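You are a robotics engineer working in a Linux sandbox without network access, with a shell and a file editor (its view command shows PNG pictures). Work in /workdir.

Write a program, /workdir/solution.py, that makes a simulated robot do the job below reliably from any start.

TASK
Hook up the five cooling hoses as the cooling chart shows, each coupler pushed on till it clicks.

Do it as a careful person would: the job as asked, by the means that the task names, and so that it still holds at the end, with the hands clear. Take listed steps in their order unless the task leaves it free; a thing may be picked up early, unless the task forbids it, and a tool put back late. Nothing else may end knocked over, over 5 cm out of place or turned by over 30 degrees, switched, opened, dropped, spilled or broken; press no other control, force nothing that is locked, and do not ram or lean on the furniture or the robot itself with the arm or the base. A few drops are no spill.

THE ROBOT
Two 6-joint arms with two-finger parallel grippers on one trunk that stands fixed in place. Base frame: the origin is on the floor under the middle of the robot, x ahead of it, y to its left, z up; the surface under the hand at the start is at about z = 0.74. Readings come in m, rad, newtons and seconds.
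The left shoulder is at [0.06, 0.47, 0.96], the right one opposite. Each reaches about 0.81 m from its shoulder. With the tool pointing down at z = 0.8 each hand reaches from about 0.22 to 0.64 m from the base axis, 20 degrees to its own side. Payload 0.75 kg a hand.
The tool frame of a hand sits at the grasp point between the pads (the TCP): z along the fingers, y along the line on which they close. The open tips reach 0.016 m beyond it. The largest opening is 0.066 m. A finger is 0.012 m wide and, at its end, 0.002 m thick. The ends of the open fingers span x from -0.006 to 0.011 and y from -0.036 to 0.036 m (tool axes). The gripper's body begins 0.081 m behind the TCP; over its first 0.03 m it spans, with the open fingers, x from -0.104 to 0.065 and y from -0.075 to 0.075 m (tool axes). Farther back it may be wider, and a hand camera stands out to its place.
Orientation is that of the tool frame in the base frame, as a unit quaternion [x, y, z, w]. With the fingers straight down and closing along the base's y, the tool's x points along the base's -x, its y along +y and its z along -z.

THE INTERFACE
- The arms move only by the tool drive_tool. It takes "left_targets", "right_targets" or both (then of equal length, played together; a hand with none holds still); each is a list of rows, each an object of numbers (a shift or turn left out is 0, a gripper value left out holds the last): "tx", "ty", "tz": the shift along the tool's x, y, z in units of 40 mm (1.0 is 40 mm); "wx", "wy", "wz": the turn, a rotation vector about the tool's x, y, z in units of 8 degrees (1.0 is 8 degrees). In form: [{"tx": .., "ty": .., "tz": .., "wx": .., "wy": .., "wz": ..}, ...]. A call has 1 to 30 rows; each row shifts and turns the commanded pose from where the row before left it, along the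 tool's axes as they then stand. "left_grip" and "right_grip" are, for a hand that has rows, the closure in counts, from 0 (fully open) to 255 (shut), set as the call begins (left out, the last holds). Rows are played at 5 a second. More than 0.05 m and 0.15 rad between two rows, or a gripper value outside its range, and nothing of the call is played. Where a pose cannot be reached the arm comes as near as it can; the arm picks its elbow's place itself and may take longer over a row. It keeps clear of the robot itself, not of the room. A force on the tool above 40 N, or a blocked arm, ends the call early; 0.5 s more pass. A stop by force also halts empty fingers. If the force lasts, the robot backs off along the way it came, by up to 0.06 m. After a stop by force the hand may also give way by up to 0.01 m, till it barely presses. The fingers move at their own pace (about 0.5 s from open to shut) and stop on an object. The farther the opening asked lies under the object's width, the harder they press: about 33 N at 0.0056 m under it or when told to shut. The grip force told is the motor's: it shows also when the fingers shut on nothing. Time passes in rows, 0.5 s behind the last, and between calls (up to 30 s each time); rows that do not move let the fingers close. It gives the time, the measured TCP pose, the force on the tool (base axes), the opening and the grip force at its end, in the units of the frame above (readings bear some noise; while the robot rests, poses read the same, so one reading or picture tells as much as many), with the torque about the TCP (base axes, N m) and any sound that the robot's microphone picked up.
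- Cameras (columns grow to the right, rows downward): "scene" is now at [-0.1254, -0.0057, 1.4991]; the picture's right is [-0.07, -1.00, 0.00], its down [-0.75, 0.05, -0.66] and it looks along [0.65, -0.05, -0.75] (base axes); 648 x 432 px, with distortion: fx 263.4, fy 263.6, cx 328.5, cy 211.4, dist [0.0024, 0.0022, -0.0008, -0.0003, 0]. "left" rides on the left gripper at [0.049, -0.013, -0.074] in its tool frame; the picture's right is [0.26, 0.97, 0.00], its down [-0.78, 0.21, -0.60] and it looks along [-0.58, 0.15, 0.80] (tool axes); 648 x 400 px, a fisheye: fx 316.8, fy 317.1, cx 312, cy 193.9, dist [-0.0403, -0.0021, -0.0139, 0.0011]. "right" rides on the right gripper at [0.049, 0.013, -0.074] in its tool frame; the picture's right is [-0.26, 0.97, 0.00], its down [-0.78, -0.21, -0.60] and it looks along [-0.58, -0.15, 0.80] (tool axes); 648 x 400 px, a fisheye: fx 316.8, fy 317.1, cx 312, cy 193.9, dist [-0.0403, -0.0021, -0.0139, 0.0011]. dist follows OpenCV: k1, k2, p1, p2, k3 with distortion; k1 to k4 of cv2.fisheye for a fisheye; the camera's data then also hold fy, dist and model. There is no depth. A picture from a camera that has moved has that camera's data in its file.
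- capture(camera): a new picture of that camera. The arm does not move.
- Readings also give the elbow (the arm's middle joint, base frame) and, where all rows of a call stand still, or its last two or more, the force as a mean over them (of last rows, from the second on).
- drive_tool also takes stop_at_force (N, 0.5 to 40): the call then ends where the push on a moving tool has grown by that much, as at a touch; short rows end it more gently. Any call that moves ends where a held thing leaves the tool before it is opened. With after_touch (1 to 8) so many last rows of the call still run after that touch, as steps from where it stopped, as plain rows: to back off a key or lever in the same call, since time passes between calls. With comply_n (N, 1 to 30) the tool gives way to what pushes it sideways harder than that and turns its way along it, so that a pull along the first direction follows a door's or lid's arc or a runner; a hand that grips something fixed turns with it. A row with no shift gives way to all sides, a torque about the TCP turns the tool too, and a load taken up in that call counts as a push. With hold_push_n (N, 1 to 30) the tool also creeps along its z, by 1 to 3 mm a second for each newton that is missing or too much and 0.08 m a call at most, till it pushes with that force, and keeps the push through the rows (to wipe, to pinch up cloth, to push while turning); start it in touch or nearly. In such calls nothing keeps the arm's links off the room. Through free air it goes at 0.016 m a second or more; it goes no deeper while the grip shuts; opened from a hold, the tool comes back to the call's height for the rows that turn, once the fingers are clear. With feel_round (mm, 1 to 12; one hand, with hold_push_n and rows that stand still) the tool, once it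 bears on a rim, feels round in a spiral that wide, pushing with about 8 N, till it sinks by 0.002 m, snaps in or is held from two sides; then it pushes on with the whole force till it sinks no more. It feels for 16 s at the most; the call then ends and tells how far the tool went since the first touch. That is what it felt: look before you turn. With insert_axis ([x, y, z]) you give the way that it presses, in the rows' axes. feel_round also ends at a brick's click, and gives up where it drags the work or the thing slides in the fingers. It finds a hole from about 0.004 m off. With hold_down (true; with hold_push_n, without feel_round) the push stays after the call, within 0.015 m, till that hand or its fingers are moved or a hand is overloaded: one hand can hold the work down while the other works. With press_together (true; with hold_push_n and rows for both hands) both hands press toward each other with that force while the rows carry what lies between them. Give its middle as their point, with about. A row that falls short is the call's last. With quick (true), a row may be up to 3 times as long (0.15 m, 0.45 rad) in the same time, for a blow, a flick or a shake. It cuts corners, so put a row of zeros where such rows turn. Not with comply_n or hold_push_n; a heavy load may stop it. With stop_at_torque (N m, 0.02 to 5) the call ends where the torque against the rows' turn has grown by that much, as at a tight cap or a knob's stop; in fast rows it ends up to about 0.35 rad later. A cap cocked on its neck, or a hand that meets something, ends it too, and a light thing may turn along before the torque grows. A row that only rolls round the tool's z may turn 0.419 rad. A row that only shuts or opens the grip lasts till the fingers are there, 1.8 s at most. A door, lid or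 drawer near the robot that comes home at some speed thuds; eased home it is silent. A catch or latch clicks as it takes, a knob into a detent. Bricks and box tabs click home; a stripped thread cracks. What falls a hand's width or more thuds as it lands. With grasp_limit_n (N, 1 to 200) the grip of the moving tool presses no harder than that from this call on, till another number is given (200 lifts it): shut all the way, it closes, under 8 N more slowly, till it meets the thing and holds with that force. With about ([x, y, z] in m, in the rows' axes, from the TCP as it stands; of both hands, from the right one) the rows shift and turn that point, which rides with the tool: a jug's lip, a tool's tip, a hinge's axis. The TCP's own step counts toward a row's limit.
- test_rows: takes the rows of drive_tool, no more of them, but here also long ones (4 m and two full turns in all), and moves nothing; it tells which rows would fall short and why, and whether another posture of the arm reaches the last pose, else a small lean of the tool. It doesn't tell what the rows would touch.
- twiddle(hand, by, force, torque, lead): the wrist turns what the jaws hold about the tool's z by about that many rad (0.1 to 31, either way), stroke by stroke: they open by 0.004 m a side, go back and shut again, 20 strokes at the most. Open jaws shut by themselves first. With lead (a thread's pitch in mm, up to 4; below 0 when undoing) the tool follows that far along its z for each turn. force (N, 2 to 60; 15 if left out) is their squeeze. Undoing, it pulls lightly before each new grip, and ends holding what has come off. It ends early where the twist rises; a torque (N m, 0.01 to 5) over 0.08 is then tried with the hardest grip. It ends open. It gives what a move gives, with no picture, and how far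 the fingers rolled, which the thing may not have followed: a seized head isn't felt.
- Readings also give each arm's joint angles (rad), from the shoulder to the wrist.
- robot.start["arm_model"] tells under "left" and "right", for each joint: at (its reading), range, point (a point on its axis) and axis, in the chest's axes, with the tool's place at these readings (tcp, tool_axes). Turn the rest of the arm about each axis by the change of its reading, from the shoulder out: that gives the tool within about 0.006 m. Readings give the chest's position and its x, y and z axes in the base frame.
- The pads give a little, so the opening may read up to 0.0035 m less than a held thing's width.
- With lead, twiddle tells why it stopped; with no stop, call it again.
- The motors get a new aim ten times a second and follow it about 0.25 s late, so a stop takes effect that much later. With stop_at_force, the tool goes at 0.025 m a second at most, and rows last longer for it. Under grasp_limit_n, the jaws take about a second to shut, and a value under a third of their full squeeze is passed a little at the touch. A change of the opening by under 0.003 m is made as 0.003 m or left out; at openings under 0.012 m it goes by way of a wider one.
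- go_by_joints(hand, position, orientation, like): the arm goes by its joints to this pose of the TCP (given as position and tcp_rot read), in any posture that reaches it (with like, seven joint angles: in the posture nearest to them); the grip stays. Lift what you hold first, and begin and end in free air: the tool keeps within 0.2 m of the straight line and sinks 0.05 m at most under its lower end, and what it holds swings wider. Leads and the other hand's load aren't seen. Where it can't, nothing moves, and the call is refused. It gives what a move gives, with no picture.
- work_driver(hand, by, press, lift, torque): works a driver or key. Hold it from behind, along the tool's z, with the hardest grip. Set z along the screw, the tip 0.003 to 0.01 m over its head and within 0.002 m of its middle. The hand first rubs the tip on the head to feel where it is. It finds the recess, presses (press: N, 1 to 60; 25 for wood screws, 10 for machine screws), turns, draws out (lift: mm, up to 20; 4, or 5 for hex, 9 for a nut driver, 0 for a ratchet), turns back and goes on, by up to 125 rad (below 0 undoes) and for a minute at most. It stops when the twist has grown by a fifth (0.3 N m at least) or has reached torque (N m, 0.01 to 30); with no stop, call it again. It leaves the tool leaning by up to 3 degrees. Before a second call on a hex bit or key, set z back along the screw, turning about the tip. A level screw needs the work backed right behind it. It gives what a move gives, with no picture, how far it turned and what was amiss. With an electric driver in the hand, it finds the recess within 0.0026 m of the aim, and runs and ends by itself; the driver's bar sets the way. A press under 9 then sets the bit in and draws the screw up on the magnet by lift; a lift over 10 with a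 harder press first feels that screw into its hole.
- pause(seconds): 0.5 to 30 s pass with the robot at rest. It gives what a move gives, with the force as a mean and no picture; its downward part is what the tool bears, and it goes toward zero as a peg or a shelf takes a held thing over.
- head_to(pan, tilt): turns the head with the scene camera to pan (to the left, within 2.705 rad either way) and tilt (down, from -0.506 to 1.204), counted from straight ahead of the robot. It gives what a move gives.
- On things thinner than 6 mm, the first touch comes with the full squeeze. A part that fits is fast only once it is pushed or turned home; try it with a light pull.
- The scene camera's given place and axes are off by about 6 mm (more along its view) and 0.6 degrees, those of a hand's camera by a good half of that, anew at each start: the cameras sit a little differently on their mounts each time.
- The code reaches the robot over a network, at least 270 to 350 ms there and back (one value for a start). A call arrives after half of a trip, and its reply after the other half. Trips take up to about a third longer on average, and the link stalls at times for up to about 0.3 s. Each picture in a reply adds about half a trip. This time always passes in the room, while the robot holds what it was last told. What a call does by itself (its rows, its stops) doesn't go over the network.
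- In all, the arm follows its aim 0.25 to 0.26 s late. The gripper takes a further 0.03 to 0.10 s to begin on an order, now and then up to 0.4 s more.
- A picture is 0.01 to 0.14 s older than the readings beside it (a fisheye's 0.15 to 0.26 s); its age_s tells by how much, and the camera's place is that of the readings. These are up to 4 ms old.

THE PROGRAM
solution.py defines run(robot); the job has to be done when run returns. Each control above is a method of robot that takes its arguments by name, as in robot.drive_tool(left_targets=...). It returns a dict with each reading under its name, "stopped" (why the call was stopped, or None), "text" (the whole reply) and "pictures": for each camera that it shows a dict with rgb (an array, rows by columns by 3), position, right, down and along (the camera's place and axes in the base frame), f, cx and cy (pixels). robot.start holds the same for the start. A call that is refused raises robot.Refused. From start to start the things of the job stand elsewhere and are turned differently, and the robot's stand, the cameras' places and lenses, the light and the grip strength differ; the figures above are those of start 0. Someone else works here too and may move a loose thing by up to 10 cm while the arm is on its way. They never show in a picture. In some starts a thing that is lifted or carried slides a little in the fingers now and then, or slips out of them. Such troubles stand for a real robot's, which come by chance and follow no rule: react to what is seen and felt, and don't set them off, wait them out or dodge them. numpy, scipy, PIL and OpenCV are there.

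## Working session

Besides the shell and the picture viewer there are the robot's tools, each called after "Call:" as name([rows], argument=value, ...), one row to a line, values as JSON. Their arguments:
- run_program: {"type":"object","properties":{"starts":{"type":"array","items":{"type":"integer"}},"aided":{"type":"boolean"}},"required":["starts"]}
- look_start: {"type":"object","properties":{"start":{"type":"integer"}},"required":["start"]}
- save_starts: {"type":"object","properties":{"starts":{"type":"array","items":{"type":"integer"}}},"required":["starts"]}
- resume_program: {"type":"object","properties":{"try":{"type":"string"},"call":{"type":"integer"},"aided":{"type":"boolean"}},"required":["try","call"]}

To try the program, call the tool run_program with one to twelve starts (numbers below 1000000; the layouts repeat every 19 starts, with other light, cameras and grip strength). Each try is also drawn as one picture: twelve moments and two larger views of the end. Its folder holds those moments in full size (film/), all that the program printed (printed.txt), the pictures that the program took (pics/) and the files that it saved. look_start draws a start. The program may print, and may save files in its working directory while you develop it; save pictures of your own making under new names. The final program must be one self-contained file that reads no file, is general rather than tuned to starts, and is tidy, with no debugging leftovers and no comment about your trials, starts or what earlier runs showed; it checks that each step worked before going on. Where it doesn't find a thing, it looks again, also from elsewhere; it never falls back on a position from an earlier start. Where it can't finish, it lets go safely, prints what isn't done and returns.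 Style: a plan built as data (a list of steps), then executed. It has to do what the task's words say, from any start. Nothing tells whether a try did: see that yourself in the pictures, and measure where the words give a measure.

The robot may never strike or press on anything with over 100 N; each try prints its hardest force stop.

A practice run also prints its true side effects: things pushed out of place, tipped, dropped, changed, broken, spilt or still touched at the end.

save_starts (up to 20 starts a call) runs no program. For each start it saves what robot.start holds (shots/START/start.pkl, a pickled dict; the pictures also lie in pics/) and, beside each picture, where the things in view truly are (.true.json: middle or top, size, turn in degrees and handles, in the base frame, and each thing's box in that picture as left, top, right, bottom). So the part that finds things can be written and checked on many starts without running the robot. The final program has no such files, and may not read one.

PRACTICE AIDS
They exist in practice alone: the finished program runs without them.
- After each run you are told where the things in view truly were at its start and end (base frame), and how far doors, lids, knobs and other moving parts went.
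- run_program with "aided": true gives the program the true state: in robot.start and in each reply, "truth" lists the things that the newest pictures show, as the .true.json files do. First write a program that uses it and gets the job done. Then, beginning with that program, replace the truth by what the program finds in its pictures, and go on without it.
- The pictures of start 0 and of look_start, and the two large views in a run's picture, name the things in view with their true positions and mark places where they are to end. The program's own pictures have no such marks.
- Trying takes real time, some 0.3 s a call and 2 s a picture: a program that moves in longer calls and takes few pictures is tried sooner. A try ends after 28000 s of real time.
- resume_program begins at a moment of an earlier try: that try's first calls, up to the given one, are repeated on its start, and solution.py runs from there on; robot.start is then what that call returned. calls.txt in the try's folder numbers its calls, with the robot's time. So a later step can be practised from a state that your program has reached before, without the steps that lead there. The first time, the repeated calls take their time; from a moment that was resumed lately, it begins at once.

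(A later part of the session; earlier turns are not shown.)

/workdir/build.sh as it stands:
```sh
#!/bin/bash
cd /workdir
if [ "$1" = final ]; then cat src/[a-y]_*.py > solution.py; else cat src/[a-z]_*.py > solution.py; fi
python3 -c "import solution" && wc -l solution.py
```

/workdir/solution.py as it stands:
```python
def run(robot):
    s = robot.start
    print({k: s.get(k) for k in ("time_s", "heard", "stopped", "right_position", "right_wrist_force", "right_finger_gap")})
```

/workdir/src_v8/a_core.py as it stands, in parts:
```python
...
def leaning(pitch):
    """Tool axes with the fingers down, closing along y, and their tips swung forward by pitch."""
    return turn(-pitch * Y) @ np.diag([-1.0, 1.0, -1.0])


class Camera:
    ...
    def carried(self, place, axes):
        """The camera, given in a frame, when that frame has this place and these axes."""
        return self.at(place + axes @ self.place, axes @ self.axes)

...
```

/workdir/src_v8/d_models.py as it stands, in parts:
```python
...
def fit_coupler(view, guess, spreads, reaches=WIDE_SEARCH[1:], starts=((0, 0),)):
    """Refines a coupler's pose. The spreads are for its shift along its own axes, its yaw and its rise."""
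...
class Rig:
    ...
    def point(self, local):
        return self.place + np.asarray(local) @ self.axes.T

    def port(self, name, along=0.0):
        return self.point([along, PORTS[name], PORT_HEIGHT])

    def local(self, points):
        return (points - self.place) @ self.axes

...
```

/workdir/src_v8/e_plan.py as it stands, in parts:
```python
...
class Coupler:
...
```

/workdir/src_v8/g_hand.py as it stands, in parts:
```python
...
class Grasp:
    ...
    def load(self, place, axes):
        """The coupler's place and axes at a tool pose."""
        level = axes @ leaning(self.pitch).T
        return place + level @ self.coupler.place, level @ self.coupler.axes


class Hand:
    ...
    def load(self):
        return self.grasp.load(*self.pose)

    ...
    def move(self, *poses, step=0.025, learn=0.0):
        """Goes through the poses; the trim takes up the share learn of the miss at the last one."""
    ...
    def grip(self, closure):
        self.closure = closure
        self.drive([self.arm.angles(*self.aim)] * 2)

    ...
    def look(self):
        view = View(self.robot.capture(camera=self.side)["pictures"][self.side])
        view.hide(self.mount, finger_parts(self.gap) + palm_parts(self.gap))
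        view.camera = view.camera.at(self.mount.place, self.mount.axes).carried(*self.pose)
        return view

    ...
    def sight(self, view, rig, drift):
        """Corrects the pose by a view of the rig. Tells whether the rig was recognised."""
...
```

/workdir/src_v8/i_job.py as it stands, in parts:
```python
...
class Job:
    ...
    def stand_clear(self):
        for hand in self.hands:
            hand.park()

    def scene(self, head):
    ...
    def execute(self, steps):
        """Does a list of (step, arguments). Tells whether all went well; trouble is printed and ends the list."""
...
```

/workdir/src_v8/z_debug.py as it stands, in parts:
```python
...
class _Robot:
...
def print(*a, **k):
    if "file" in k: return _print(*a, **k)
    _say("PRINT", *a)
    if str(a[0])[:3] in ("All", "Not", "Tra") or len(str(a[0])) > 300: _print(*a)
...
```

Call:
resume_program(try="040_start152", call=406)

```text
start 152: the program ran to its end; ended at 798 s after 0 calls; force stops 0; side effects: none; picture: runs/042_start152/film.png
truly, at the start (base frame, m): blue hose middle [0.302, 0.373, 0.746]; blue hose coupler middle [0.389, 0.465, 0.75], turned -69.0 degrees; blue hose coupler middle [0.428, 0.364, 0.75], turned -69.0 degrees; blue hose middle [0.334, 0.041, 0.746]; blue hose coupler middle [0.395, 0.153, 0.75], turned -58.0 degrees; blue hose coupler middle [0.47, 0.043, 0.75], turned -66.0 degrees; black hose middle [0.383, -0.28, 0.746]; black hose coupler middle [0.453, -0.175, 0.75], turned -59.0 degrees; black hose coupler middle [0.509, -0.268, 0.75], turned -59.0 degrees; red hose middle [0.313, 0.184, 0.746]; red hose coupler middle [0.37, 0.297, 0.75], turned -53.0 degrees; red hose coupler middle [0.437, 0.212, 0.75],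 turned -54.0 degrees; red hose middle [0.296, -0.068, 0.751]; red hose coupler middle [0.367, 0.015, 0.751], turned 158.0 degrees; red hose coupler middle [0.393, -0.049, 0.75], turned 83.0 degrees
truly, at the end (base frame, m): blue hose middle [0.425, 0.251, 0.775]; blue hose coupler middle [0.526, 0.375, 0.785], turned -90.0 degrees; blue hose coupler middle [0.526, 0.125, 0.785], turned -91.0 degrees; blue hose middle [0.413, 0.275, 0.765]; blue hose coupler middle [0.526, 0.325, 0.785], turned -90.0 degrees; blue hose coupler middle [0.525, 0.225, 0.785], turned -90.0 degrees; black hose middle [0.416, 0.1, 0.765]; black hose coupler middle [0.526, 0.175, 0.785], turned -90.0 degrees; black hose coupler middle [0.526, 0.025, 0.785], turned -90.0 degrees; red hose middle [0.378, 0.074, 0.757]; red hose coupler middle [0.526, 0.075, 0.785], turned -91.0 degrees; red hose coupler middle [0.425, -0.027, 0.75], turned -118.0 degrees; red hose middle [0.413, -0.076, 0.774]; red hose coupler middle [0.526, -0.125, 0.785], turned 91.0 degrees; red hose coupler middle [0.526, -0.025, 0.785], turned 90.0 degrees
{'time_s': 797.6, 'heard': None, 'stopped': None, 'right_position': [0.2982, -0.4994, 1.046], 'right_wrist_force': [0.1, 0.3, 0.0], 'right_finger_gap': 0.0659}
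```

```bash
cd /workdir; D=runs/040_start152; python3 - <<'E'
import cv2,numpy as np
D='runs/040_start152/pics/'
a=[cv2.resize(cv2.imread(D+n+'_scene.png')[140:302,200:462],(648,400),interpolation=cv2.INTER_CUBIC) for n in ('451','469')]
b=[cv2.imread(D+n+'_right.png') for n in ('453','455')]
cv2.imwrite('v/m.png',np.vstack([np.hstack(a),np.hstack(b)]))
E
```

```text
(no output)
```

View /workdir/v/m.png

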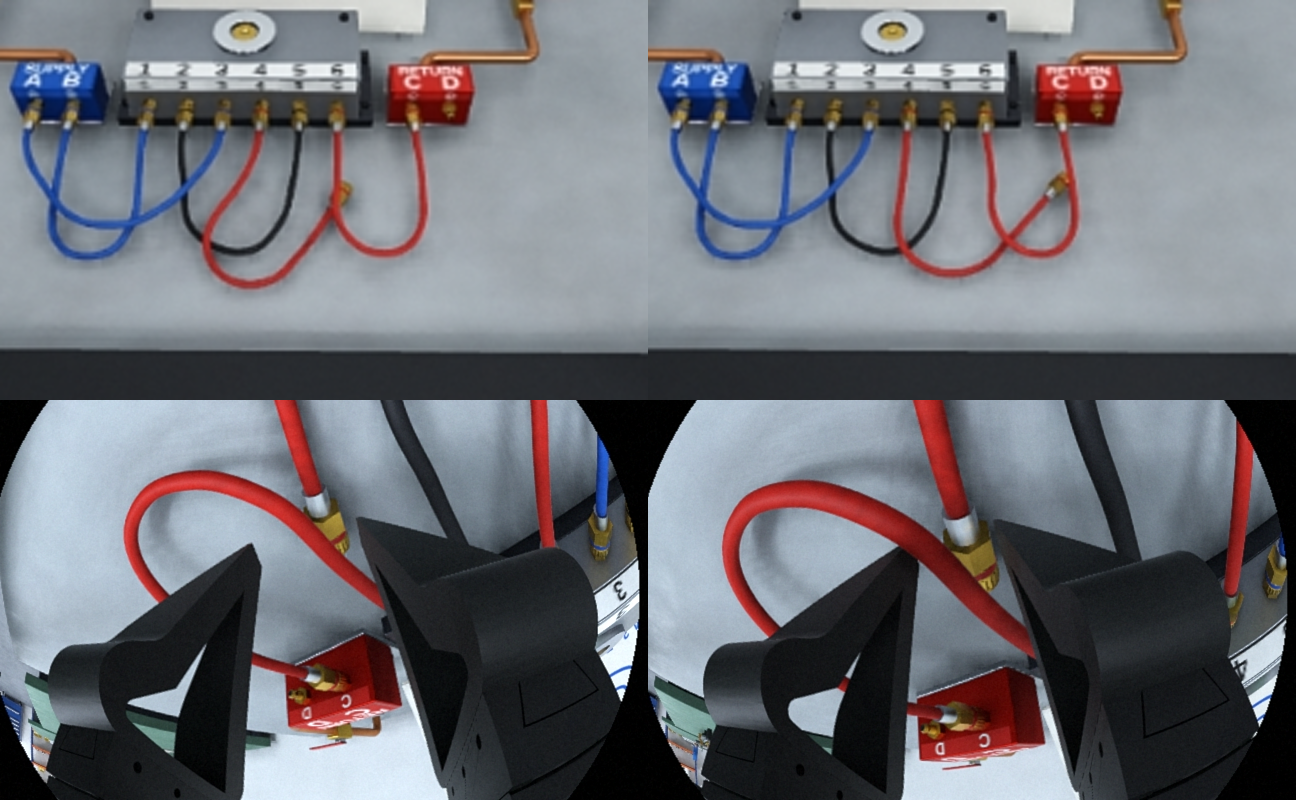

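Call:
resume_program(try="040_start152", call=415)

```text
start 152: the program ran to its end; ended at 816 s after 0 calls; force stops 1, the hardest at 40 N; side effects: cw end3b is still touched; cw hose red4 is still touched; picture: runs/043_start152/film.png
truly, at the start (base frame, m): blue hose middle [0.302, 0.373, 0.746]; blue hose coupler middle [0.389, 0.465, 0.75], turned -69.0 degrees; blue hose coupler middle [0.428, 0.364, 0.75], turned -69.0 degrees; blue hose middle [0.334, 0.041, 0.746]; blue hose coupler middle [0.395, 0.153, 0.75], turned -58.0 degrees; blue hose coupler middle [0.47, 0.043, 0.75], turned -66.0 degrees; black hose middle [0.383, -0.28, 0.746]; black hose coupler middle [0.453, -0.175, 0.75], turned -59.0 degrees; black hose coupler middle [0.509, -0.268, 0.75], turned -59.0 degrees; red hose middle [0.313, 0.184, 0.746]; red hose coupler middle [0.37, 0.297, 0.75], turned -53.0 degrees; red hose coupler middle [0.437, 0.212, 0.75], turned -54.0 degrees; red hose middle [0.296, -0.068, 0.751]; red hose coupler middle [0.367, 0.015, 0.751], turned 158.0 degrees; red hose coupler middle [0.393, -0.049, 0.75], turned 83.0 degrees
truly, at the end (base frame, m): blue hose middle [0.425, 0.251, 0.775]; blue hose coupler middle [0.526, 0.375, 0.785], turned -90.0 degrees; blue hose coupler middle [0.526, 0.125, 0.785], turned -91.0 degrees; blue hose middle [0.413, 0.275, 0.765]; blue hose coupler middle [0.526, 0.325, 0.785], turned -90.0 degrees; blue hose coupler middle [0.525, 0.225, 0.785], turned -90.0 degrees; black hose middle [0.416, 0.1, 0.765]; black hose coupler middle [0.526, 0.175, 0.785], turned -90.0 degrees; black hose coupler middle [0.526, 0.025, 0.785], turned -90.0 degrees; red hose middle [0.382, 0.003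, 0.787]; red hose coupler middle [0.526, 0.075, 0.785], turned -91.0 degrees; red hose coupler middle [0.447, -0.103, 0.821], turned -92.0 degrees; red hose middle [0.425, -0.112, 0.8]; red hose coupler middle [0.526, -0.125, 0.785], turned 91.0 degrees; red hose coupler middle [0.524, -0.028, 0.787], turned 99.0 degrees; cooling chart middle [0.854, 0.044, 0.873], turned -92.0 degrees
{'time_s': 815.6, 'heard': None, 'stopped': 'stopped in row 10 (right hand): the force on the tool passed its limit at 40 N (the readings are from after the stop); the commanded pose is now the measured one', 'right_position': [0.4302, -0.1127, 0.8303], 'right_wrist_force': [1.4, 2.7, -5.6], 'right_finger_gap': 0.0112}
```

```bash
cd /workdir; ls runs/043_start152/film; grep -h -o "HEARD.*" runs/0[0-3]*/dbg.txt | sort | uniq -c; grep -l "HEARD.*pop" runs/*/dbg.txt
```

```text
00_797s.png
01_797s.png
02_797s.png
03_797s.png
04_797s.png
05_797s.png
06_816s.png
07_816s.png
08_816s.png
09_816s.png
10_816s.png
11_816s.png
      2 HEARD pop
    797 HEARD snap
     37 HEARD thud
runs/015_start5/dbg.txt
runs/031_start101/dbg.txt
```

```bash
cd /workdir
ls shots | head -30 | tr '\n' ' '; python3 - <<'E'
import pickle,glob,numpy as np
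f=sorted(glob.glob('/workdir/shots/*/start.pkl'))
a,b=[pickle.load(open(x,'rb')) for x in f[:2]]
print(list(a)); print(a['arm_model']['left']); print(b['arm_model']['left']['point'],b['arm_model']['left']['at'],a['chest position'],b['chest position'])
am={s:{k:np.asarray(v).tolist() for k,v in a['arm_model'][s].items()} for s in ('left','right')}
open('/workdir/res_head.py','w').write(f'''
# ---- resume harness (development only)
def _resumed(robot):
    robot = _Robot(robot)
    start = dict(robot.start, arm_model={am!r})
    start["chest position"] = {list(a['chest position'])!r}
    pics = {{}}
    for side in SIDES:
        reply = robot.capture(camera=side); pics[side] = reply["pictures"][side]
    start.update(reply); start["pictures"] = pics
    robot.start = start
    job = Job(robot)
    job.execute([("read_chart",), *[("calibrate", hand) for hand in job.hands]])
    job.rig.clicked = {{p: c for c, *ports in job.chart for p in ports}}
    job.scene(HEAD_POSES[0])
    return job
''')
E
cat > x16.py <<'E'
def run(robot):
    job = _resumed(robot); rig = job.rig
    print(rig.taken)
    for hand in job.hands:
        job.stand_clear(); hand.grip(OPEN)
        for across in (0.25, 0.1):
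            for back, up, pitch in ((0.02, 0.06, 0.35), (0.04, 0.06, 0.17), (0.04, 0.06, 0.35)):
                pose = rig.point([-back, across * SIDES[hand.side], PORT_HEIGHT + up]), rig.axes @ leaning(pitch)
                strain = hand.strain([pose])
                if strain == np.inf: _print("skip", hand.side, across, back, up, pitch); continue
                hand.move((pose[0] + 0.03 * Z, pose[1]), pose)
                view = hand.look(); ok = hand.sight(view, rig, FAR_DRIFT)
                view.camera = view.camera.at(hand.mount.place, hand.mount.axes).carried(*hand.pose)
                out = []
                for p, y in PORTS.items():
                    if abs(y - across * SIDES[hand.side]) < 0.08:
                        f = fit_coupler(view, Coupler(rig.taken[p], rig.port(p, SEATED), rig.yaw), (0.004, 0.001, 0.001, 0.05, 0.05), starts=((0, 0), (-0.004, 0)))
                        out.append(f"{p}:{(SEATED - rig.local(f.place)[0]) * 1000:.1f}/{f.score:.2f}")
                _print(_D["pics"], hand.side, across, back, up, pitch, round(strain, 2), ok, *out)
    job.stand_clear()
E
./build.sh; cat res_head.py x16.py >> solution.py; python3 -c "import solution"
```

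```text
0 1 10 11 12 13 14 15 16 17 18 2 3 4 5 6 7 8 9 ['stopped', 'text', 'time_s', 'left_position', 'left_tcp_rot', 'left_wrist_force', 'left_wrist_torque', 'left_finger_gap', 'left_gripper_force', 'left_joint angles', 'left_elbow', 'right_position', 'right_tcp_rot', 'right_wrist_force', 'right_wrist_torque', 'right_finger_gap', 'right_gripper_force', 'right_joint angles', 'right_elbow', 'chest position', 'chest axes', 'head pan, tilt', 'pictures', 'arm_model']
{'at': [0.36059, -0.06458, 0.0, 1.5879, 0.00052, 1.63869, 0.35814], 'range': [[-3.05433, 3.05433], [-1.81514, 1.22173], [0.0, 0.0], [0.03491, 3.10669], [-3.05433, 3.05433], [-1.8326, 2.19911], [-3.05433, 3.05433]], 'point': [[0.06, 0.47, -0.048], [0.06, 0.47, 0.0], [0.06, 0.47, 0.0], [0.0975, 0.4559, 0.3032], [0.2844, 0.3854, 0.3127], [0.3779, 0.3501, 0.3174], [0.3759, 0.3508, 0.2127]], 'axis': [[0.0, 0.0, -1.0], [0.3528, 0.9357, 0.0], [0.0, 0.0, 0.0], [0.3528, 0.9357, 0.0], [-0.9346, 0.3524, -0.0474], [0.3529, 0.9357, -0.0005], [0.0193, -0.0068, 0.9998]], 'slides': [False, False, False, False, False, False, False], 'tcp': [0.3741, 0.3515, 0.1177], 'tool_axes': [[-0.9998, 0.0015, 0.0185], [0.0017, 1.0, 0.0067], [-0.0185, 0.0068, -0.9998]]}
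[[0.06, 0.47, -0.0481], [0.06, 0.47, 0.0], [0.06, 0.47, 0.0], [0.1626, 0.3757, 0.2722], [0.3085, 0.2415, 0.2452], [0.3814, 0.1745, 0.2317], [0.3796, 0.1759, 0.127]] [0.74351, 0.27716, 0.0, 1.42908, 0.00157, 1.45752, 0.73932] [-0.0, 0.0001, 0.96] [0.0001, -0.0001, 0.96]
1883 solution.py
```

Call:
resume_program(try="040_start152", call=459)

```text
start 152: the program ran to its end; ended at 958 s after 43 calls; force stops 1, the hardest at 40 N; side effects: none; picture: runs/044_start152/film.png
truly, at the start (base frame, m): blue hose middle [0.302, 0.373, 0.746]; blue hose coupler middle [0.389, 0.465, 0.75], turned -69.0 degrees; blue hose coupler middle [0.428, 0.364, 0.75], turned -69.0 degrees; blue hose middle [0.334, 0.041, 0.746]; blue hose coupler middle [0.395, 0.153, 0.75], turned -58.0 degrees; blue hose coupler middle [0.47, 0.043, 0.75], turned -66.0 degrees; black hose middle [0.383, -0.28, 0.746]; black hose coupler middle [0.453, -0.175, 0.75], turned -59.0 degrees; black hose coupler middle [0.509, -0.268, 0.75], turned -59.0 degrees; red hose middle [0.313, 0.184, 0.746]; red hose coupler middle [0.37, 0.297, 0.75], turned -53.0 degrees; red hose coupler middle [0.437, 0.212, 0.75], turned -54.0 degrees; red hose middle [0.296, -0.068, 0.751]; red hose coupler middle [0.367, 0.015, 0.751], turned 158.0 degrees; red hose coupler middle [0.393, -0.049, 0.75], turned 83.0 degrees
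truly, at the end (base frame, m): blue hose middle [0.425, 0.251, 0.775]; blue hose coupler middle [0.526, 0.375, 0.785], turned -90.0 degrees; blue hose coupler middle [0.526, 0.125, 0.785], turned -91.0 degrees; blue hose middle [0.413, 0.275, 0.765]; blue hose coupler middle [0.526, 0.325, 0.785], turned -90.0 degrees; blue hose coupler middle [0.525, 0.225, 0.785], turned -90.0 degrees; black hose middle [0.416, 0.099, 0.764]; black hose coupler middle [0.526, 0.175, 0.785], turned -90.0 degrees; black hose coupler middle [0.526, 0.025, 0.785], turned -90.0 degrees; red hose middle [0.425, -0.05, 0.777]; red hose coupler middle [0.526, 0.075, 0.785], turned -90.0 degrees; red hose coupler middle [0.526, -0.175, 0.786], turned -90.0 degrees; red hose middle [0.412, -0.081, 0.774]; red hose coupler middle [0.526, -0.125, 0.785], turned 91.0 degrees; red hose coupler middle [0.523, -0.026, 0.785], turned 92.0 degrees
9 left 0.25 0.02 0.06 0.35 0.0 False A:3.3/0.63 B:4.3/0.26
10 left 0.25 0.04 0.06 0.17 0.0 False A:2.4/0.66 B:7.5/0.68
11 left 0.25 0.04 0.06 0.35 0.0 False A:2.1/0.61 B:8.2/0.44
12 left 0.1 0.02 0.06 0.35 0.0 True 1:0.2/0.77 2:-0.3/0.70 3:-0.0/0.64
13 left 0.1 0.04 0.06 0.17 0.0 True 1:0.3/0.70 2:-0.3/0.78 3:-0.3/0.79
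14 left 0.1 0.04 0.06 0.35 0.0 True 1:0.1/0.73 2:-0.2/0.72 3:-0.1/0.73
15 right 0.25 0.02 0.06 0.35 0.0 False C:1.3/0.07 D:7.4/0.34
16 right 0.25 0.04 0.06 0.17 0.0 False C:2.0/0.20 D:0.3/0.08
17 right 0.25 0.04 0.06 0.35 0.0 True C:-1.1/0.67 D:-0.7/0.75
skip right 0.1 0.02 0.06 0.35
skip right 0.1 0.04 0.06 0.17
skip right 0.1 0.04 0.06 0.35
```

```bash
cd /workdir && ls && wc -l src/*.py && cat build.sh && cat res_head.py && cat x16.py
```

```text
ba1.py
ba2.py
build.sh
coupfit.py
data.py
dev.py
ed.py
final_v5.py
final_v7.py
final_v8.py
geo.py
inject.py
jam.py
kin.py
kp.py
land.py
lay19.pkl
lay19.py
lay19b.py
looks.pkl
looks.py
mont.py
montage.py
pics
plans.py
presses.py
replay.py
res_head.py
rig.pkl
rigfit.py
runs
seat.py
shapefit.py
shots
solution.py
src
src_v1
src_v2
src_v3
src_v4
src_v5
src_v6
src_v7
src_v8
start0
stats.py
summ.py
t.py
t1.py
t2.py
t3.py
t4.py
t_101.py
t_101b.py
t_135.py
t_desc.py
t_lev.py
t_over.py
t_plan.py
t_ports.py
t_ports2.py
t_ports3.py
t_recog.py
t_ring.py
t_scene.py
t_survey.py
v
x1.py
x10.py
x11.py
x12.py
x13.py
x14.py
x15.py
x16.py
x2.py
x3.py
x4.py
x5.py
x6.py
x7.py
x8.py
x9.py
xlib.py
zoom.py
  127 src/a_core.py
   81 src/b_arm.py
  167 src/c_fit.py
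  177 src/d_models.py
  136 src/e_plan.py
  193 src/f_scene.py
  228 src/g_hand.py
  332 src/h_moves.py
  345 src/i_job.py
   97 src/z_debug.py
 1883 total
#!/bin/bash
cd /workdir
if [ "$1" = final ]; then cat src/[a-y]_*.py > solution.py; else cat src/[a-z]_*.py > solution.py; fi
python3 -c "import solution" && wc -l solution.py

# ---- resume harness (development only)
def _resumed(robot):
    robot = _Robot(robot)
    start = dict(robot.start, arm_model={'left': {'at': [0.36059, -0.06458, 0.0, 1.5879, 0.00052, 1.63869, 0.35814], 'range': [[-3.05433, 3.05433], [-1.81514, 1.22173], [0.0, 0.0], [0.03491, 3.10669], [-3.05433, 3.05433], [-1.8326, 2.19911], [-3.05433, 3.05433]], 'point': [[0.06, 0.47, -0.048], [0.06, 0.47, 0.0], [0.06, 0.47, 0.0], [0.0975, 0.4559, 0.3032], [0.2844, 0.3854, 0.3127], [0.3779, 0.3501, 0.3174], [0.3759, 0.3508, 0.2127]], 'axis': [[0.0, 0.0, -1.0], [0.3528, 0.9357, 0.0], [0.0, 0.0, 0.0], [0.3528, 0.9357, 0.0], [-0.9346, 0.3524, -0.0474], [0.3529, 0.9357, -0.0005], [0.0193, -0.0068, 0.9998]], 'slides': [False, False, False, False, False, False, False], 'tcp': [0.3741, 0.3515, 0.1177], 'tool_axes': [[-0.9998, 0.0015, 0.0185], [0.0017, 1.0, 0.0067], [-0.0185, 0.0068, -0.9998]]}, 'right': {'at': [0.96534, 0.57718, 0.0, 0.8498, 0.00209, 1.73905, 0.95661], 'range': [[-3.05433, 3.05433], [-1.81514, 1.22173], [0.0, 0.0], [0.03491, 3.10669], [-3.05433, 3.05433], [-1.8326, 2.19911], [-3.05433, 3.05433]], 'point': [[0.06, -0.47, -0.0481], [0.06, -0.47, 0.0], [0.06, -0.47, 0.0], [0.1816, -0.2944, 0.2189], [0.2943, -0.1316, 0.2476], [0.3506, -0.0503, 0.2619], [0.3489, -0.0522, 0.1572]], 'axis': [[0.0, 0.0, 1.0], [-0.8222, 0.5692, 0.0], [0.0, 0.0, 0.0], [-0.8222, 0.5692, 0.0], [0.5633, 0.8137, 0.1433], [-0.8224, 0.5689, 0.0021], [-0.0156, -0.0189, -0.9997]],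 'slides': [False, False, False, False, False, False, False], 'tcp': [0.3475, -0.054, 0.0622], 'tool_axes': [[-0.9999, -0.0081, 0.015], [-0.0084, 0.9998, -0.0188], [-0.0148, -0.0189, -0.9997]]}})
    start["chest position"] = [-0.0, 0.0001, 0.96]
    pics = {}
    for side in SIDES:
        reply = robot.capture(camera=side); pics[side] = reply["pictures"][side]
    start.update(reply); start["pictures"] = pics
    robot.start = start
    job = Job(robot)
    job.execute([("read_chart",), *[("calibrate", hand) for hand in job.hands]])
    job.rig.clicked = {p: c for c, *ports in job.chart for p in ports}
    job.scene(HEAD_POSES[0])
    return job
def run(robot):
    job = _resumed(robot); rig = job.rig
    print(rig.taken)
    for hand in job.hands:
        job.stand_clear(); hand.grip(OPEN)
        for across in (0.25, 0.1):
            for back, up, pitch in ((0.02, 0.06, 0.35), (0.04, 0.06, 0.17), (0.04, 0.06, 0.35)):
                pose = rig.point([-back, across * SIDES[hand.side], PORT_HEIGHT + up]), rig.axes @ leaning(pitch)
                strain = hand.strain([pose])
                if strain == np.inf: _print("skip", hand.side, across, back, up, pitch); continue
                hand.move((pose[0] + 0.03 * Z, pose[1]), pose)
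                view = hand.look(); ok = hand.sight(view, rig, FAR_DRIFT)
                view.camera = view.camera.at(hand.mount.place, hand.mount.axes).carried(*hand.pose)
                out = []
                for p, y in PORTS.items():
                    if abs(y - across * SIDES[hand.side]) < 0.08:
                        f = fit_coupler(view, Coupler(rig.taken[p], rig.port(p, SEATED), rig.yaw), (0.004, 0.001, 0.001, 0.05, 0.05), starts=((0, 0), (-0.004, 0)))
                        out.append(f"{p}:{(SEATED - rig.local(f.place)[0]) * 1000:.1f}/{f.score:.2f}")
                _print(_D["pics"], hand.side, across, back, up, pitch, round(strain, 2), ok, *out)
    job.stand_clear()
```

```bash
cd /workdir && cat src/i_job.py
```

```text
# ----------------------------------------------------------------------- job

HEAD_POSES = ((0, 0.9), (0.25, 0.8), (-0.25, 0.8), (0, 1.05))
MOST_MOVES = 60
LOOKS = ((0, 0, 0), (0, 0, -5), (-10, 4, 0), (-20, -4, 12))     # mm from the usual place for a near look at a nipple
AIMS = ((0, -1), (0, -1), (0, -3), (0, 1), (2, -1), (-2, -1))   # mm to the side of a nipple and over it


def rocking(force, size):
    """Pushes, as forces along a nipple, to its side and up, that rock a coupler which binds."""
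    return [(force, aside * size, up * size) for aside, up in ((0, -1), (0, 1), (1, 0), (-1, 0))]


ENTERING = [(force, 0, 0) for force in (6, 9, 12, 15)] + rocking(10, 4) + rocking(14, 7)
SEATING = [(force, 0, 0) for force in (12, 15, 18, 20, 22)] + rocking(20, 4) + rocking(23, 7) + [(25, 0, 0)]


class Job:
    def __init__(self, robot):
        self.robot = robot
        self.hands = [Hand(robot, side) for side in SIDES]
        self.rig = self.chart = self.head = self.eye = None
        self.hemmed = None      # a coupler whose ferrule the fingers have just failed to get at
        self.failures = []      # (hand, the port or the coupler's place, pitch)
        self.sightings = []     # couplers that looked different from near by, since anything was last moved
        self.shifts = []        # for each time that a hose was laid down, how many ports were taken

    # -------------------------------------------------------------- looking

    def stand_clear(self):
        for hand in self.hands:
            hand.park()

    def scene(self, head):
        self.stand_clear()
        if head != self.head:
            self.head = head
            self.robot.head_to(pan=head[0], tilt=head[1])
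        view = View(self.robot.capture(camera="scene")["pictures"]["scene"])
        if self.eye:
            view.camera = view.camera.at(self.eye.place, self.eye.axes).carried(view.camera.place, view.camera.axes)
            self.rig.recount(view)
        return view

    def further_views(self):
        """Views of the table: from the head, turned other ways, then from above through the hands."""
        yield from map(self.scene, HEAD_POSES[1:])
        for across, hand in itertools.product((0.12, 0.38), self.hands):
            self.stand_clear()
            hand.jump(np.array([self.rig.place[0] - 0.23, across * SIDES[hand.side], TABLE + 0.24]), leaning(-0.25))
            yield hand.look()

    def read_chart(self):
        for view in map(self.scene, HEAD_POSES):
            self.rig = find_rig(view)
            self.chart = self.rig and read_chart(view, self.rig)
            if self.chart:
                self.eye = align_scene(view, self.rig)
                return
        raise Trouble("the mould and its chart weren't found")

    def calibrate(self, hand):
        """Finds how far the hand truly is from where it is read."""
        hand.find_mount()
        hand.grip(OPEN)
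        for across, back, up in ((0.14, 0.09, 0.05), (0.18, 0.12, 0.07), (0.1, 0.1, 0.04)):
            pose = self.rig.point([-back, across * SIDES[hand.side], PORT_HEIGHT + up]), self.rig.axes @ leaning(0.5)
            hand.move((pose[0] + 0.04 * Z, pose[1]), pose)
            if hand.sight(hand.look(), self.rig, FAR_DRIFT):
                return hand.park()
        raise Trouble(f"the {hand.side} camera doesn't show the mould")

    def inspect(self):
        """Checks by sight that each hose of the chart runs from the one of its ports to the other."""
        unseen = {(a, b) for _, a, b in self.chart}
        for view in map(self.scene, HEAD_POSES):
            unseen -= {tuple(hose.ports) for hose in Planner(self, view).hoses if hose.doubt < 0.5}
            if not unseen:
                return
        raise Trouble("no hose shows between " + ", ".join(f"{a} and {b}" for a, b in sorted(unseen)))

    # ------------------------------------------------------------- handling

    def recognise(self, view, coupler):
        """A coupler that lies on the table or on a hose, as a hand's view shows it."""
        def off(c):
            return np.linalg.norm(c.place - coupler.place)

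        def fitted(c):
            return fit_coupler(view, c, (0.01, 0.006, 0.006, 0.15, 0.1), WIDE_SEARCH, ((0, 0), (-0.007, 0)))

        self.rig.hide_in(view)
        fits = []
        for level in (LYING, LYING + 0.013):
            seen = TableMap(view, coupler.place - 0.08, coupler.place + 0.08, level).couplers(COLOURS * 3)
            for c in [fitted(c) for c in seen + [coupler] if off(c) < 0.03]:
                colour = ring_colour(view, c)
                fits += [c] if colour == c.colour else [c, fitted(replace(c, colour=colour))]
            found = max((c for c in fits if c.score > 0.5 and off(c) < 0.03),
                        key=lambda c: c.score - 10 * off(c), default=None)
            if found and found.score > 0.7:
                break
        if not found:
            raise Trouble("the coupler isn't where it lay")
        if found.colour != coupler.colour or abs(wrap(found.yaw - coupler.yaw)) > 0.5:
            self.sightings.append(found)
            raise Trouble("the coupler looks different from near by")
        return found

    def home_in(self, hand, coupler, pitch):
        """Brings the fingers near a lying coupler with two looks. Gives the coupler as it lies."""
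        far = grasp_poses(coupler, pitch)[0]
        hand.closure, self.hemmed = AJAR, None
        hand.move((far[0] + 0.07 * Z, far[1]), far, step=0.035)
        coupler = self.recognise(hand.look(), coupler)
        hand.closure = NARROW
        hand.move(grasp_poses(coupler, pitch)[1], step=0.015, learn=0.5)
        coupler = fit_coupler(hand.look(), coupler, (0.003, 0.003, 0.003, 0.05, 0.08), WIDE_SEARCH)
        if coupler.score < 0.45:
            raise Trouble("the coupler has moved")
        return coupler

    def pick(self, hand, coupler, pitch):
        """Takes a lying coupler by its ferrule and raises it.

        A fingertip that rests on another coupler may wedge in it as it shuts, so that is left for a last resort.
        """
        last_resort = len(failed_at(self.failures, coupler)) > 1
        self.failures.append((hand, coupler.place, pitch))
        coupler = self.home_in(hand, coupler, pitch)
        slanted = pitch + np.clip(coupler.rise, -0.15, 0.15)
        if hand.strain(grasp_poses(coupler, slanted)[1:]) < 2:
            pitch = slanted
        _, near, (place, axes) = grasp_poses(coupler, pitch)
        back = -frame(coupler.yaw)[:, 0]
        hand.closure, self.sightings = SLIT, []
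        hand.move((place + 0.3 * (near[0] - place), axes), step=0.01, learn=0.7)
        for behind in (0, 0.003):
            if not hand.sink((place + behind * back, axes)) and not last_resort:
                self.hemmed = coupler
                hand.move(near, step=0.01)
                raise Trouble("something lies in the fingers' way")
            hand.grip(SHUT)
            if hand.holds():
                break
            hand.grip(NARROW)
        else:
            raise Trouble("the fingers didn't close on the ferrule")
        hand.grasp = Grasp(coupler, pitch)
        out = place + back * (0.006 + 0.025 * ramp(self.rig.local(coupler.point(MOUTH))[0], -0.045, -0.02))
        hand.move((out + 0.006 * Z, axes), (np.r_[out[:2], CARRY + 0.015], axes), step=0.012)
        self.failures.pop()

    def shift(self, hand, coupler, pitch, by):
        """Takes a lying coupler by its front and sets it down a little way off."""
        place, axes = grasp_poses(by_front(self.home_in(hand, coupler, pitch)), pitch)[2]
        hand.move((place + 0.028 * Z, axes), (place + 0.018 * Z, axes), step=0.01, learn=0.7)
        if not hand.sink((place, axes)):
            hand.move((place + 0.028 * Z, axes), step=0.01)
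            raise Trouble("something lies in the fingers' way")
        hand.grip(SHUT)
        hand.move(*[(place + t * by + up * Z, axes) for t, up in ((0, 0.015), (1, 0.015), (1, 0.003))], step=0.01)
        self.sightings = []
        self.let_go(hand)

    def lift(self, hand, hose):
        """Raises the held end till the hose hangs clear of the others."""
        middle = np.mean([c.place for c in hose.loose] + [hose.path.mean(0)], axis=0)
        inward = unit((hand.arm.shoulder - middle) * [1, 1, 0])
        options = [hanging(hand, hand.grasp, middle + inward * d) for d in np.arange(0, 0.2, 0.025)]
        _, place, axes = min(enumerate(options), key=lambda option: option[1][0] + 0.3 * option[0])[1]
        hand.move(hand.grasp.tool(place + 0.07 * Z, axes), step=0.018)

    def let_down(self, hand, landing, end):
        """Sets the hanging end down on its spot and lays the hose out till the held end is at end."""
        _, place, axes = hanging(hand, hand.grasp, landing.place)
        hand.move(hand.grasp.tool(place + 0.07 * Z, axes), step=0.014)
        self.robot.pause(seconds=1)
        turning = turn_of(self.rig.axes @ axes.T)
        way = [(place + (end - place) * [t, t ** 1.5, t] - X * 0.12 * t * (1 - t), turn(turning * t) @ axes)
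               for t in np.linspace(0, 1, 5)]
        hand.move(*[hand.grasp.tool(*pose) for pose in way], step=0.015)

    def put_down(self, hand, spot):
        hand.move(hand.grasp.tool(np.r_[spot.place[:2], CARRY], spot.axes), step=0.015, learn=0.7)
        hand.move(hand.grasp.tool(spot.place + 0.006 * Z, spot.axes), step=0.012)
        self.shifts.append(len(self.rig.taken))
        self.let_go(hand)

    def let_go(self, hand):
        """Opens a little to back out among other things, then fully, so that nothing stays between the fingers."""
        hand.grasp = None
        hand.grip(NARROW)
        place, axes = hand.pose
        away = place + 0.02 * Z - 0.015 * axes[:, 2]
        hand.move((away, axes), step=0.015)
        hand.grip(OPEN)
        hand.move((away + 0.04 * Z - 0.02 * axes[:, 2], axes), step=0.015)

    def plug(self, hand, port):
        """Lines the held coupler up with a nipple by sight and pushes it on; a miss is tried again a little aside."""
        rig, grasp = self.rig, hand.grasp
        far, near, _ = port_places(rig, port)
        self.failures.append((hand, port, grasp.pitch))

        def axes():
            strain, roll = port_roll(hand, grasp, rig, port)
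            if strain == np.inf:
                raise Trouble("the coupler sits too askew in the fingers")
            return rig.axes @ frame(0, 0, roll)

        def seen_from(place, step, drift):
            hand.move(grasp.tool(place, axes()), step=step, learn=0.5)
            view = hand.look()
            return all([hand.see_held(view), hand.sight(view, rig, drift)])

        seen_from(far, 0.015, FAR_DRIFT)
        for aside, up in AIMS:
            if not any(seen_from(near + rig.axes @ offset / 1000, 0.012, NEAR_DRIFT) for offset in LOOKS):
                raise Trouble(f"the camera doesn't show the coupler before port {port}")
            if self.push_on(hand, rig.port(port) + rig.axes @ [0, aside, up] / 1000, axes()):
                rig.clicked[port] = grasp.coupler.colour
                self.failures.pop()
                return self.let_go(hand)
        raise Trouble(f"the coupler doesn't go onto port {port}")

    def push_on(self, hand, root, axes):
        """Pushes the held coupler along a nipple. Tells whether it clicked; if not, it is drawn off again."""
        def at(along):
            return hand.grasp.tool(root + axes[:, 0] * along, axes)

        def depth():
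            return (hand.load[0] - root) @ axes[:, 0]

        def astray():
            return np.linalg.norm(np.cross(hand.load[0] - root, axes[:, 0])) > 0.008

        def push(force, aside=0, up=0):
            ahead = min(depth() + 0.002 * np.sign(force), SEATED + 0.012)
            return hand.press(at(ahead), self.rig.axes @ [force, aside, up])

        def work(pushes, done):
            """Pushes till done() holds; after an overload it goes on more gently, after a second one it stops."""
            most = np.inf
            for force, aside, up in pushes:
                free = push(min(force, most), aside, up)
                if done() or astray() or (not free and most < np.inf):
                    break
                most = most if free else force - 3
            return done()

        def clicked():
            return hand.sounds.rfind("snap") > hand.sounds.rfind("pop")

        for before in (0.015, 0.011, 0.007, 0.003):
            hand.move(at(TOUCH - before), step=0.004, learn=0.6)
        hand.move(at(TOUCH + 0.001), step=0.003)
        hand.sounds = ""
        for force in (0.1, 2, 4):
            push(force)
        first = depth()
        entered = work(ENTERING, lambda: clicked() or depth() > first + 0.0025) and not astray()
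        if entered and not clicked():
            work(SEATING, clicked)
        push(6)
        push(0)
        if clicked():
            return True
        for pull in (2, 5, 8, 12):
            push(-pull)
            if depth() < TOUCH + 0.001:
                break
        hand.move(at(TOUCH - 0.015), step=0.005)
        return False

    def lower(self, hand):
        """Brings whatever the hand still holds down to the table, clear of the rig."""
        hand.grip(SHUT)
        if hand.gap > 0.004:
            place, axes = hand.load
            place[0] = min(place[0], self.rig.place[0] - 0.09)
            poses = [hand.grasp.tool(np.r_[place[:2], z], frame(heading(axes[:, 0])))
                     for z in (min(place[2], CARRY + 0.1), LYING + 0.012)]
            hand.grasp = None
            hand.move(*poses, step=0.012)

    # ---------------------------------------------------------------- plan

    def execute(self, steps):
        """Does a list of (step, arguments). Tells whether all went well; trouble is printed and ends the list."""
        try:
            for step, *arguments in steps:
                getattr(self, step)(*arguments)
        except (Trouble, ValueError, self.robot.Refused) as trouble:
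            print(f"{step}: {trouble}")
            return False
        return True

    def release(self, hand):
        """Lets go safely after trouble."""
        if hand.grasp:
            self.execute([("lower", hand)])
        self.execute([("let_go", hand)])

    def todo(self):
        return [(a, b) for _, a, b in self.chart if a not in self.rig.taken or b not in self.rig.taken]

    def choose(self, views):
        """The next move by the first view that shows one. Failing that, another hose is begun."""
        planners = []
        for view in views:
            planners.append(Planner(self, view))
            move = planners[-1].next_move()
            if move.hand:
                return move
        return planners[0].begin()

    def hook_up(self):
        """Looks and moves, over and over, till every port shows its coupler."""
        for _ in range(MOST_MOVES):
            view = self.scene(HEAD_POSES[0])
            if not self.todo():
                return
            move = self.choose(itertools.chain([view], self.further_views()))
            self.stand_clear()
            if not move.hand:
                raise Trouble("no way was found to go on")
            if not self.execute([(step, move.hand, *arguments) for step, *arguments in move.steps]):
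                self.release(move.hand)
        raise Trouble("too many moves went wrong")


def run(robot):
    job = Job(robot)
    plan = [("read_chart",), *[("calibrate", hand) for hand in job.hands], ("hook_up",), ("inspect",)]
    done = job.execute(plan)
    job.execute([("stand_clear",)])
    if done:
        print("All five hoses are hooked up as the chart shows.")
    elif not job.chart:
        print("Not done: no hose is hooked up.")
    else:
        print("Not done:", ", ".join(f"{a}-{b}" for a, b in job.todo()) or "the check by sight")
```

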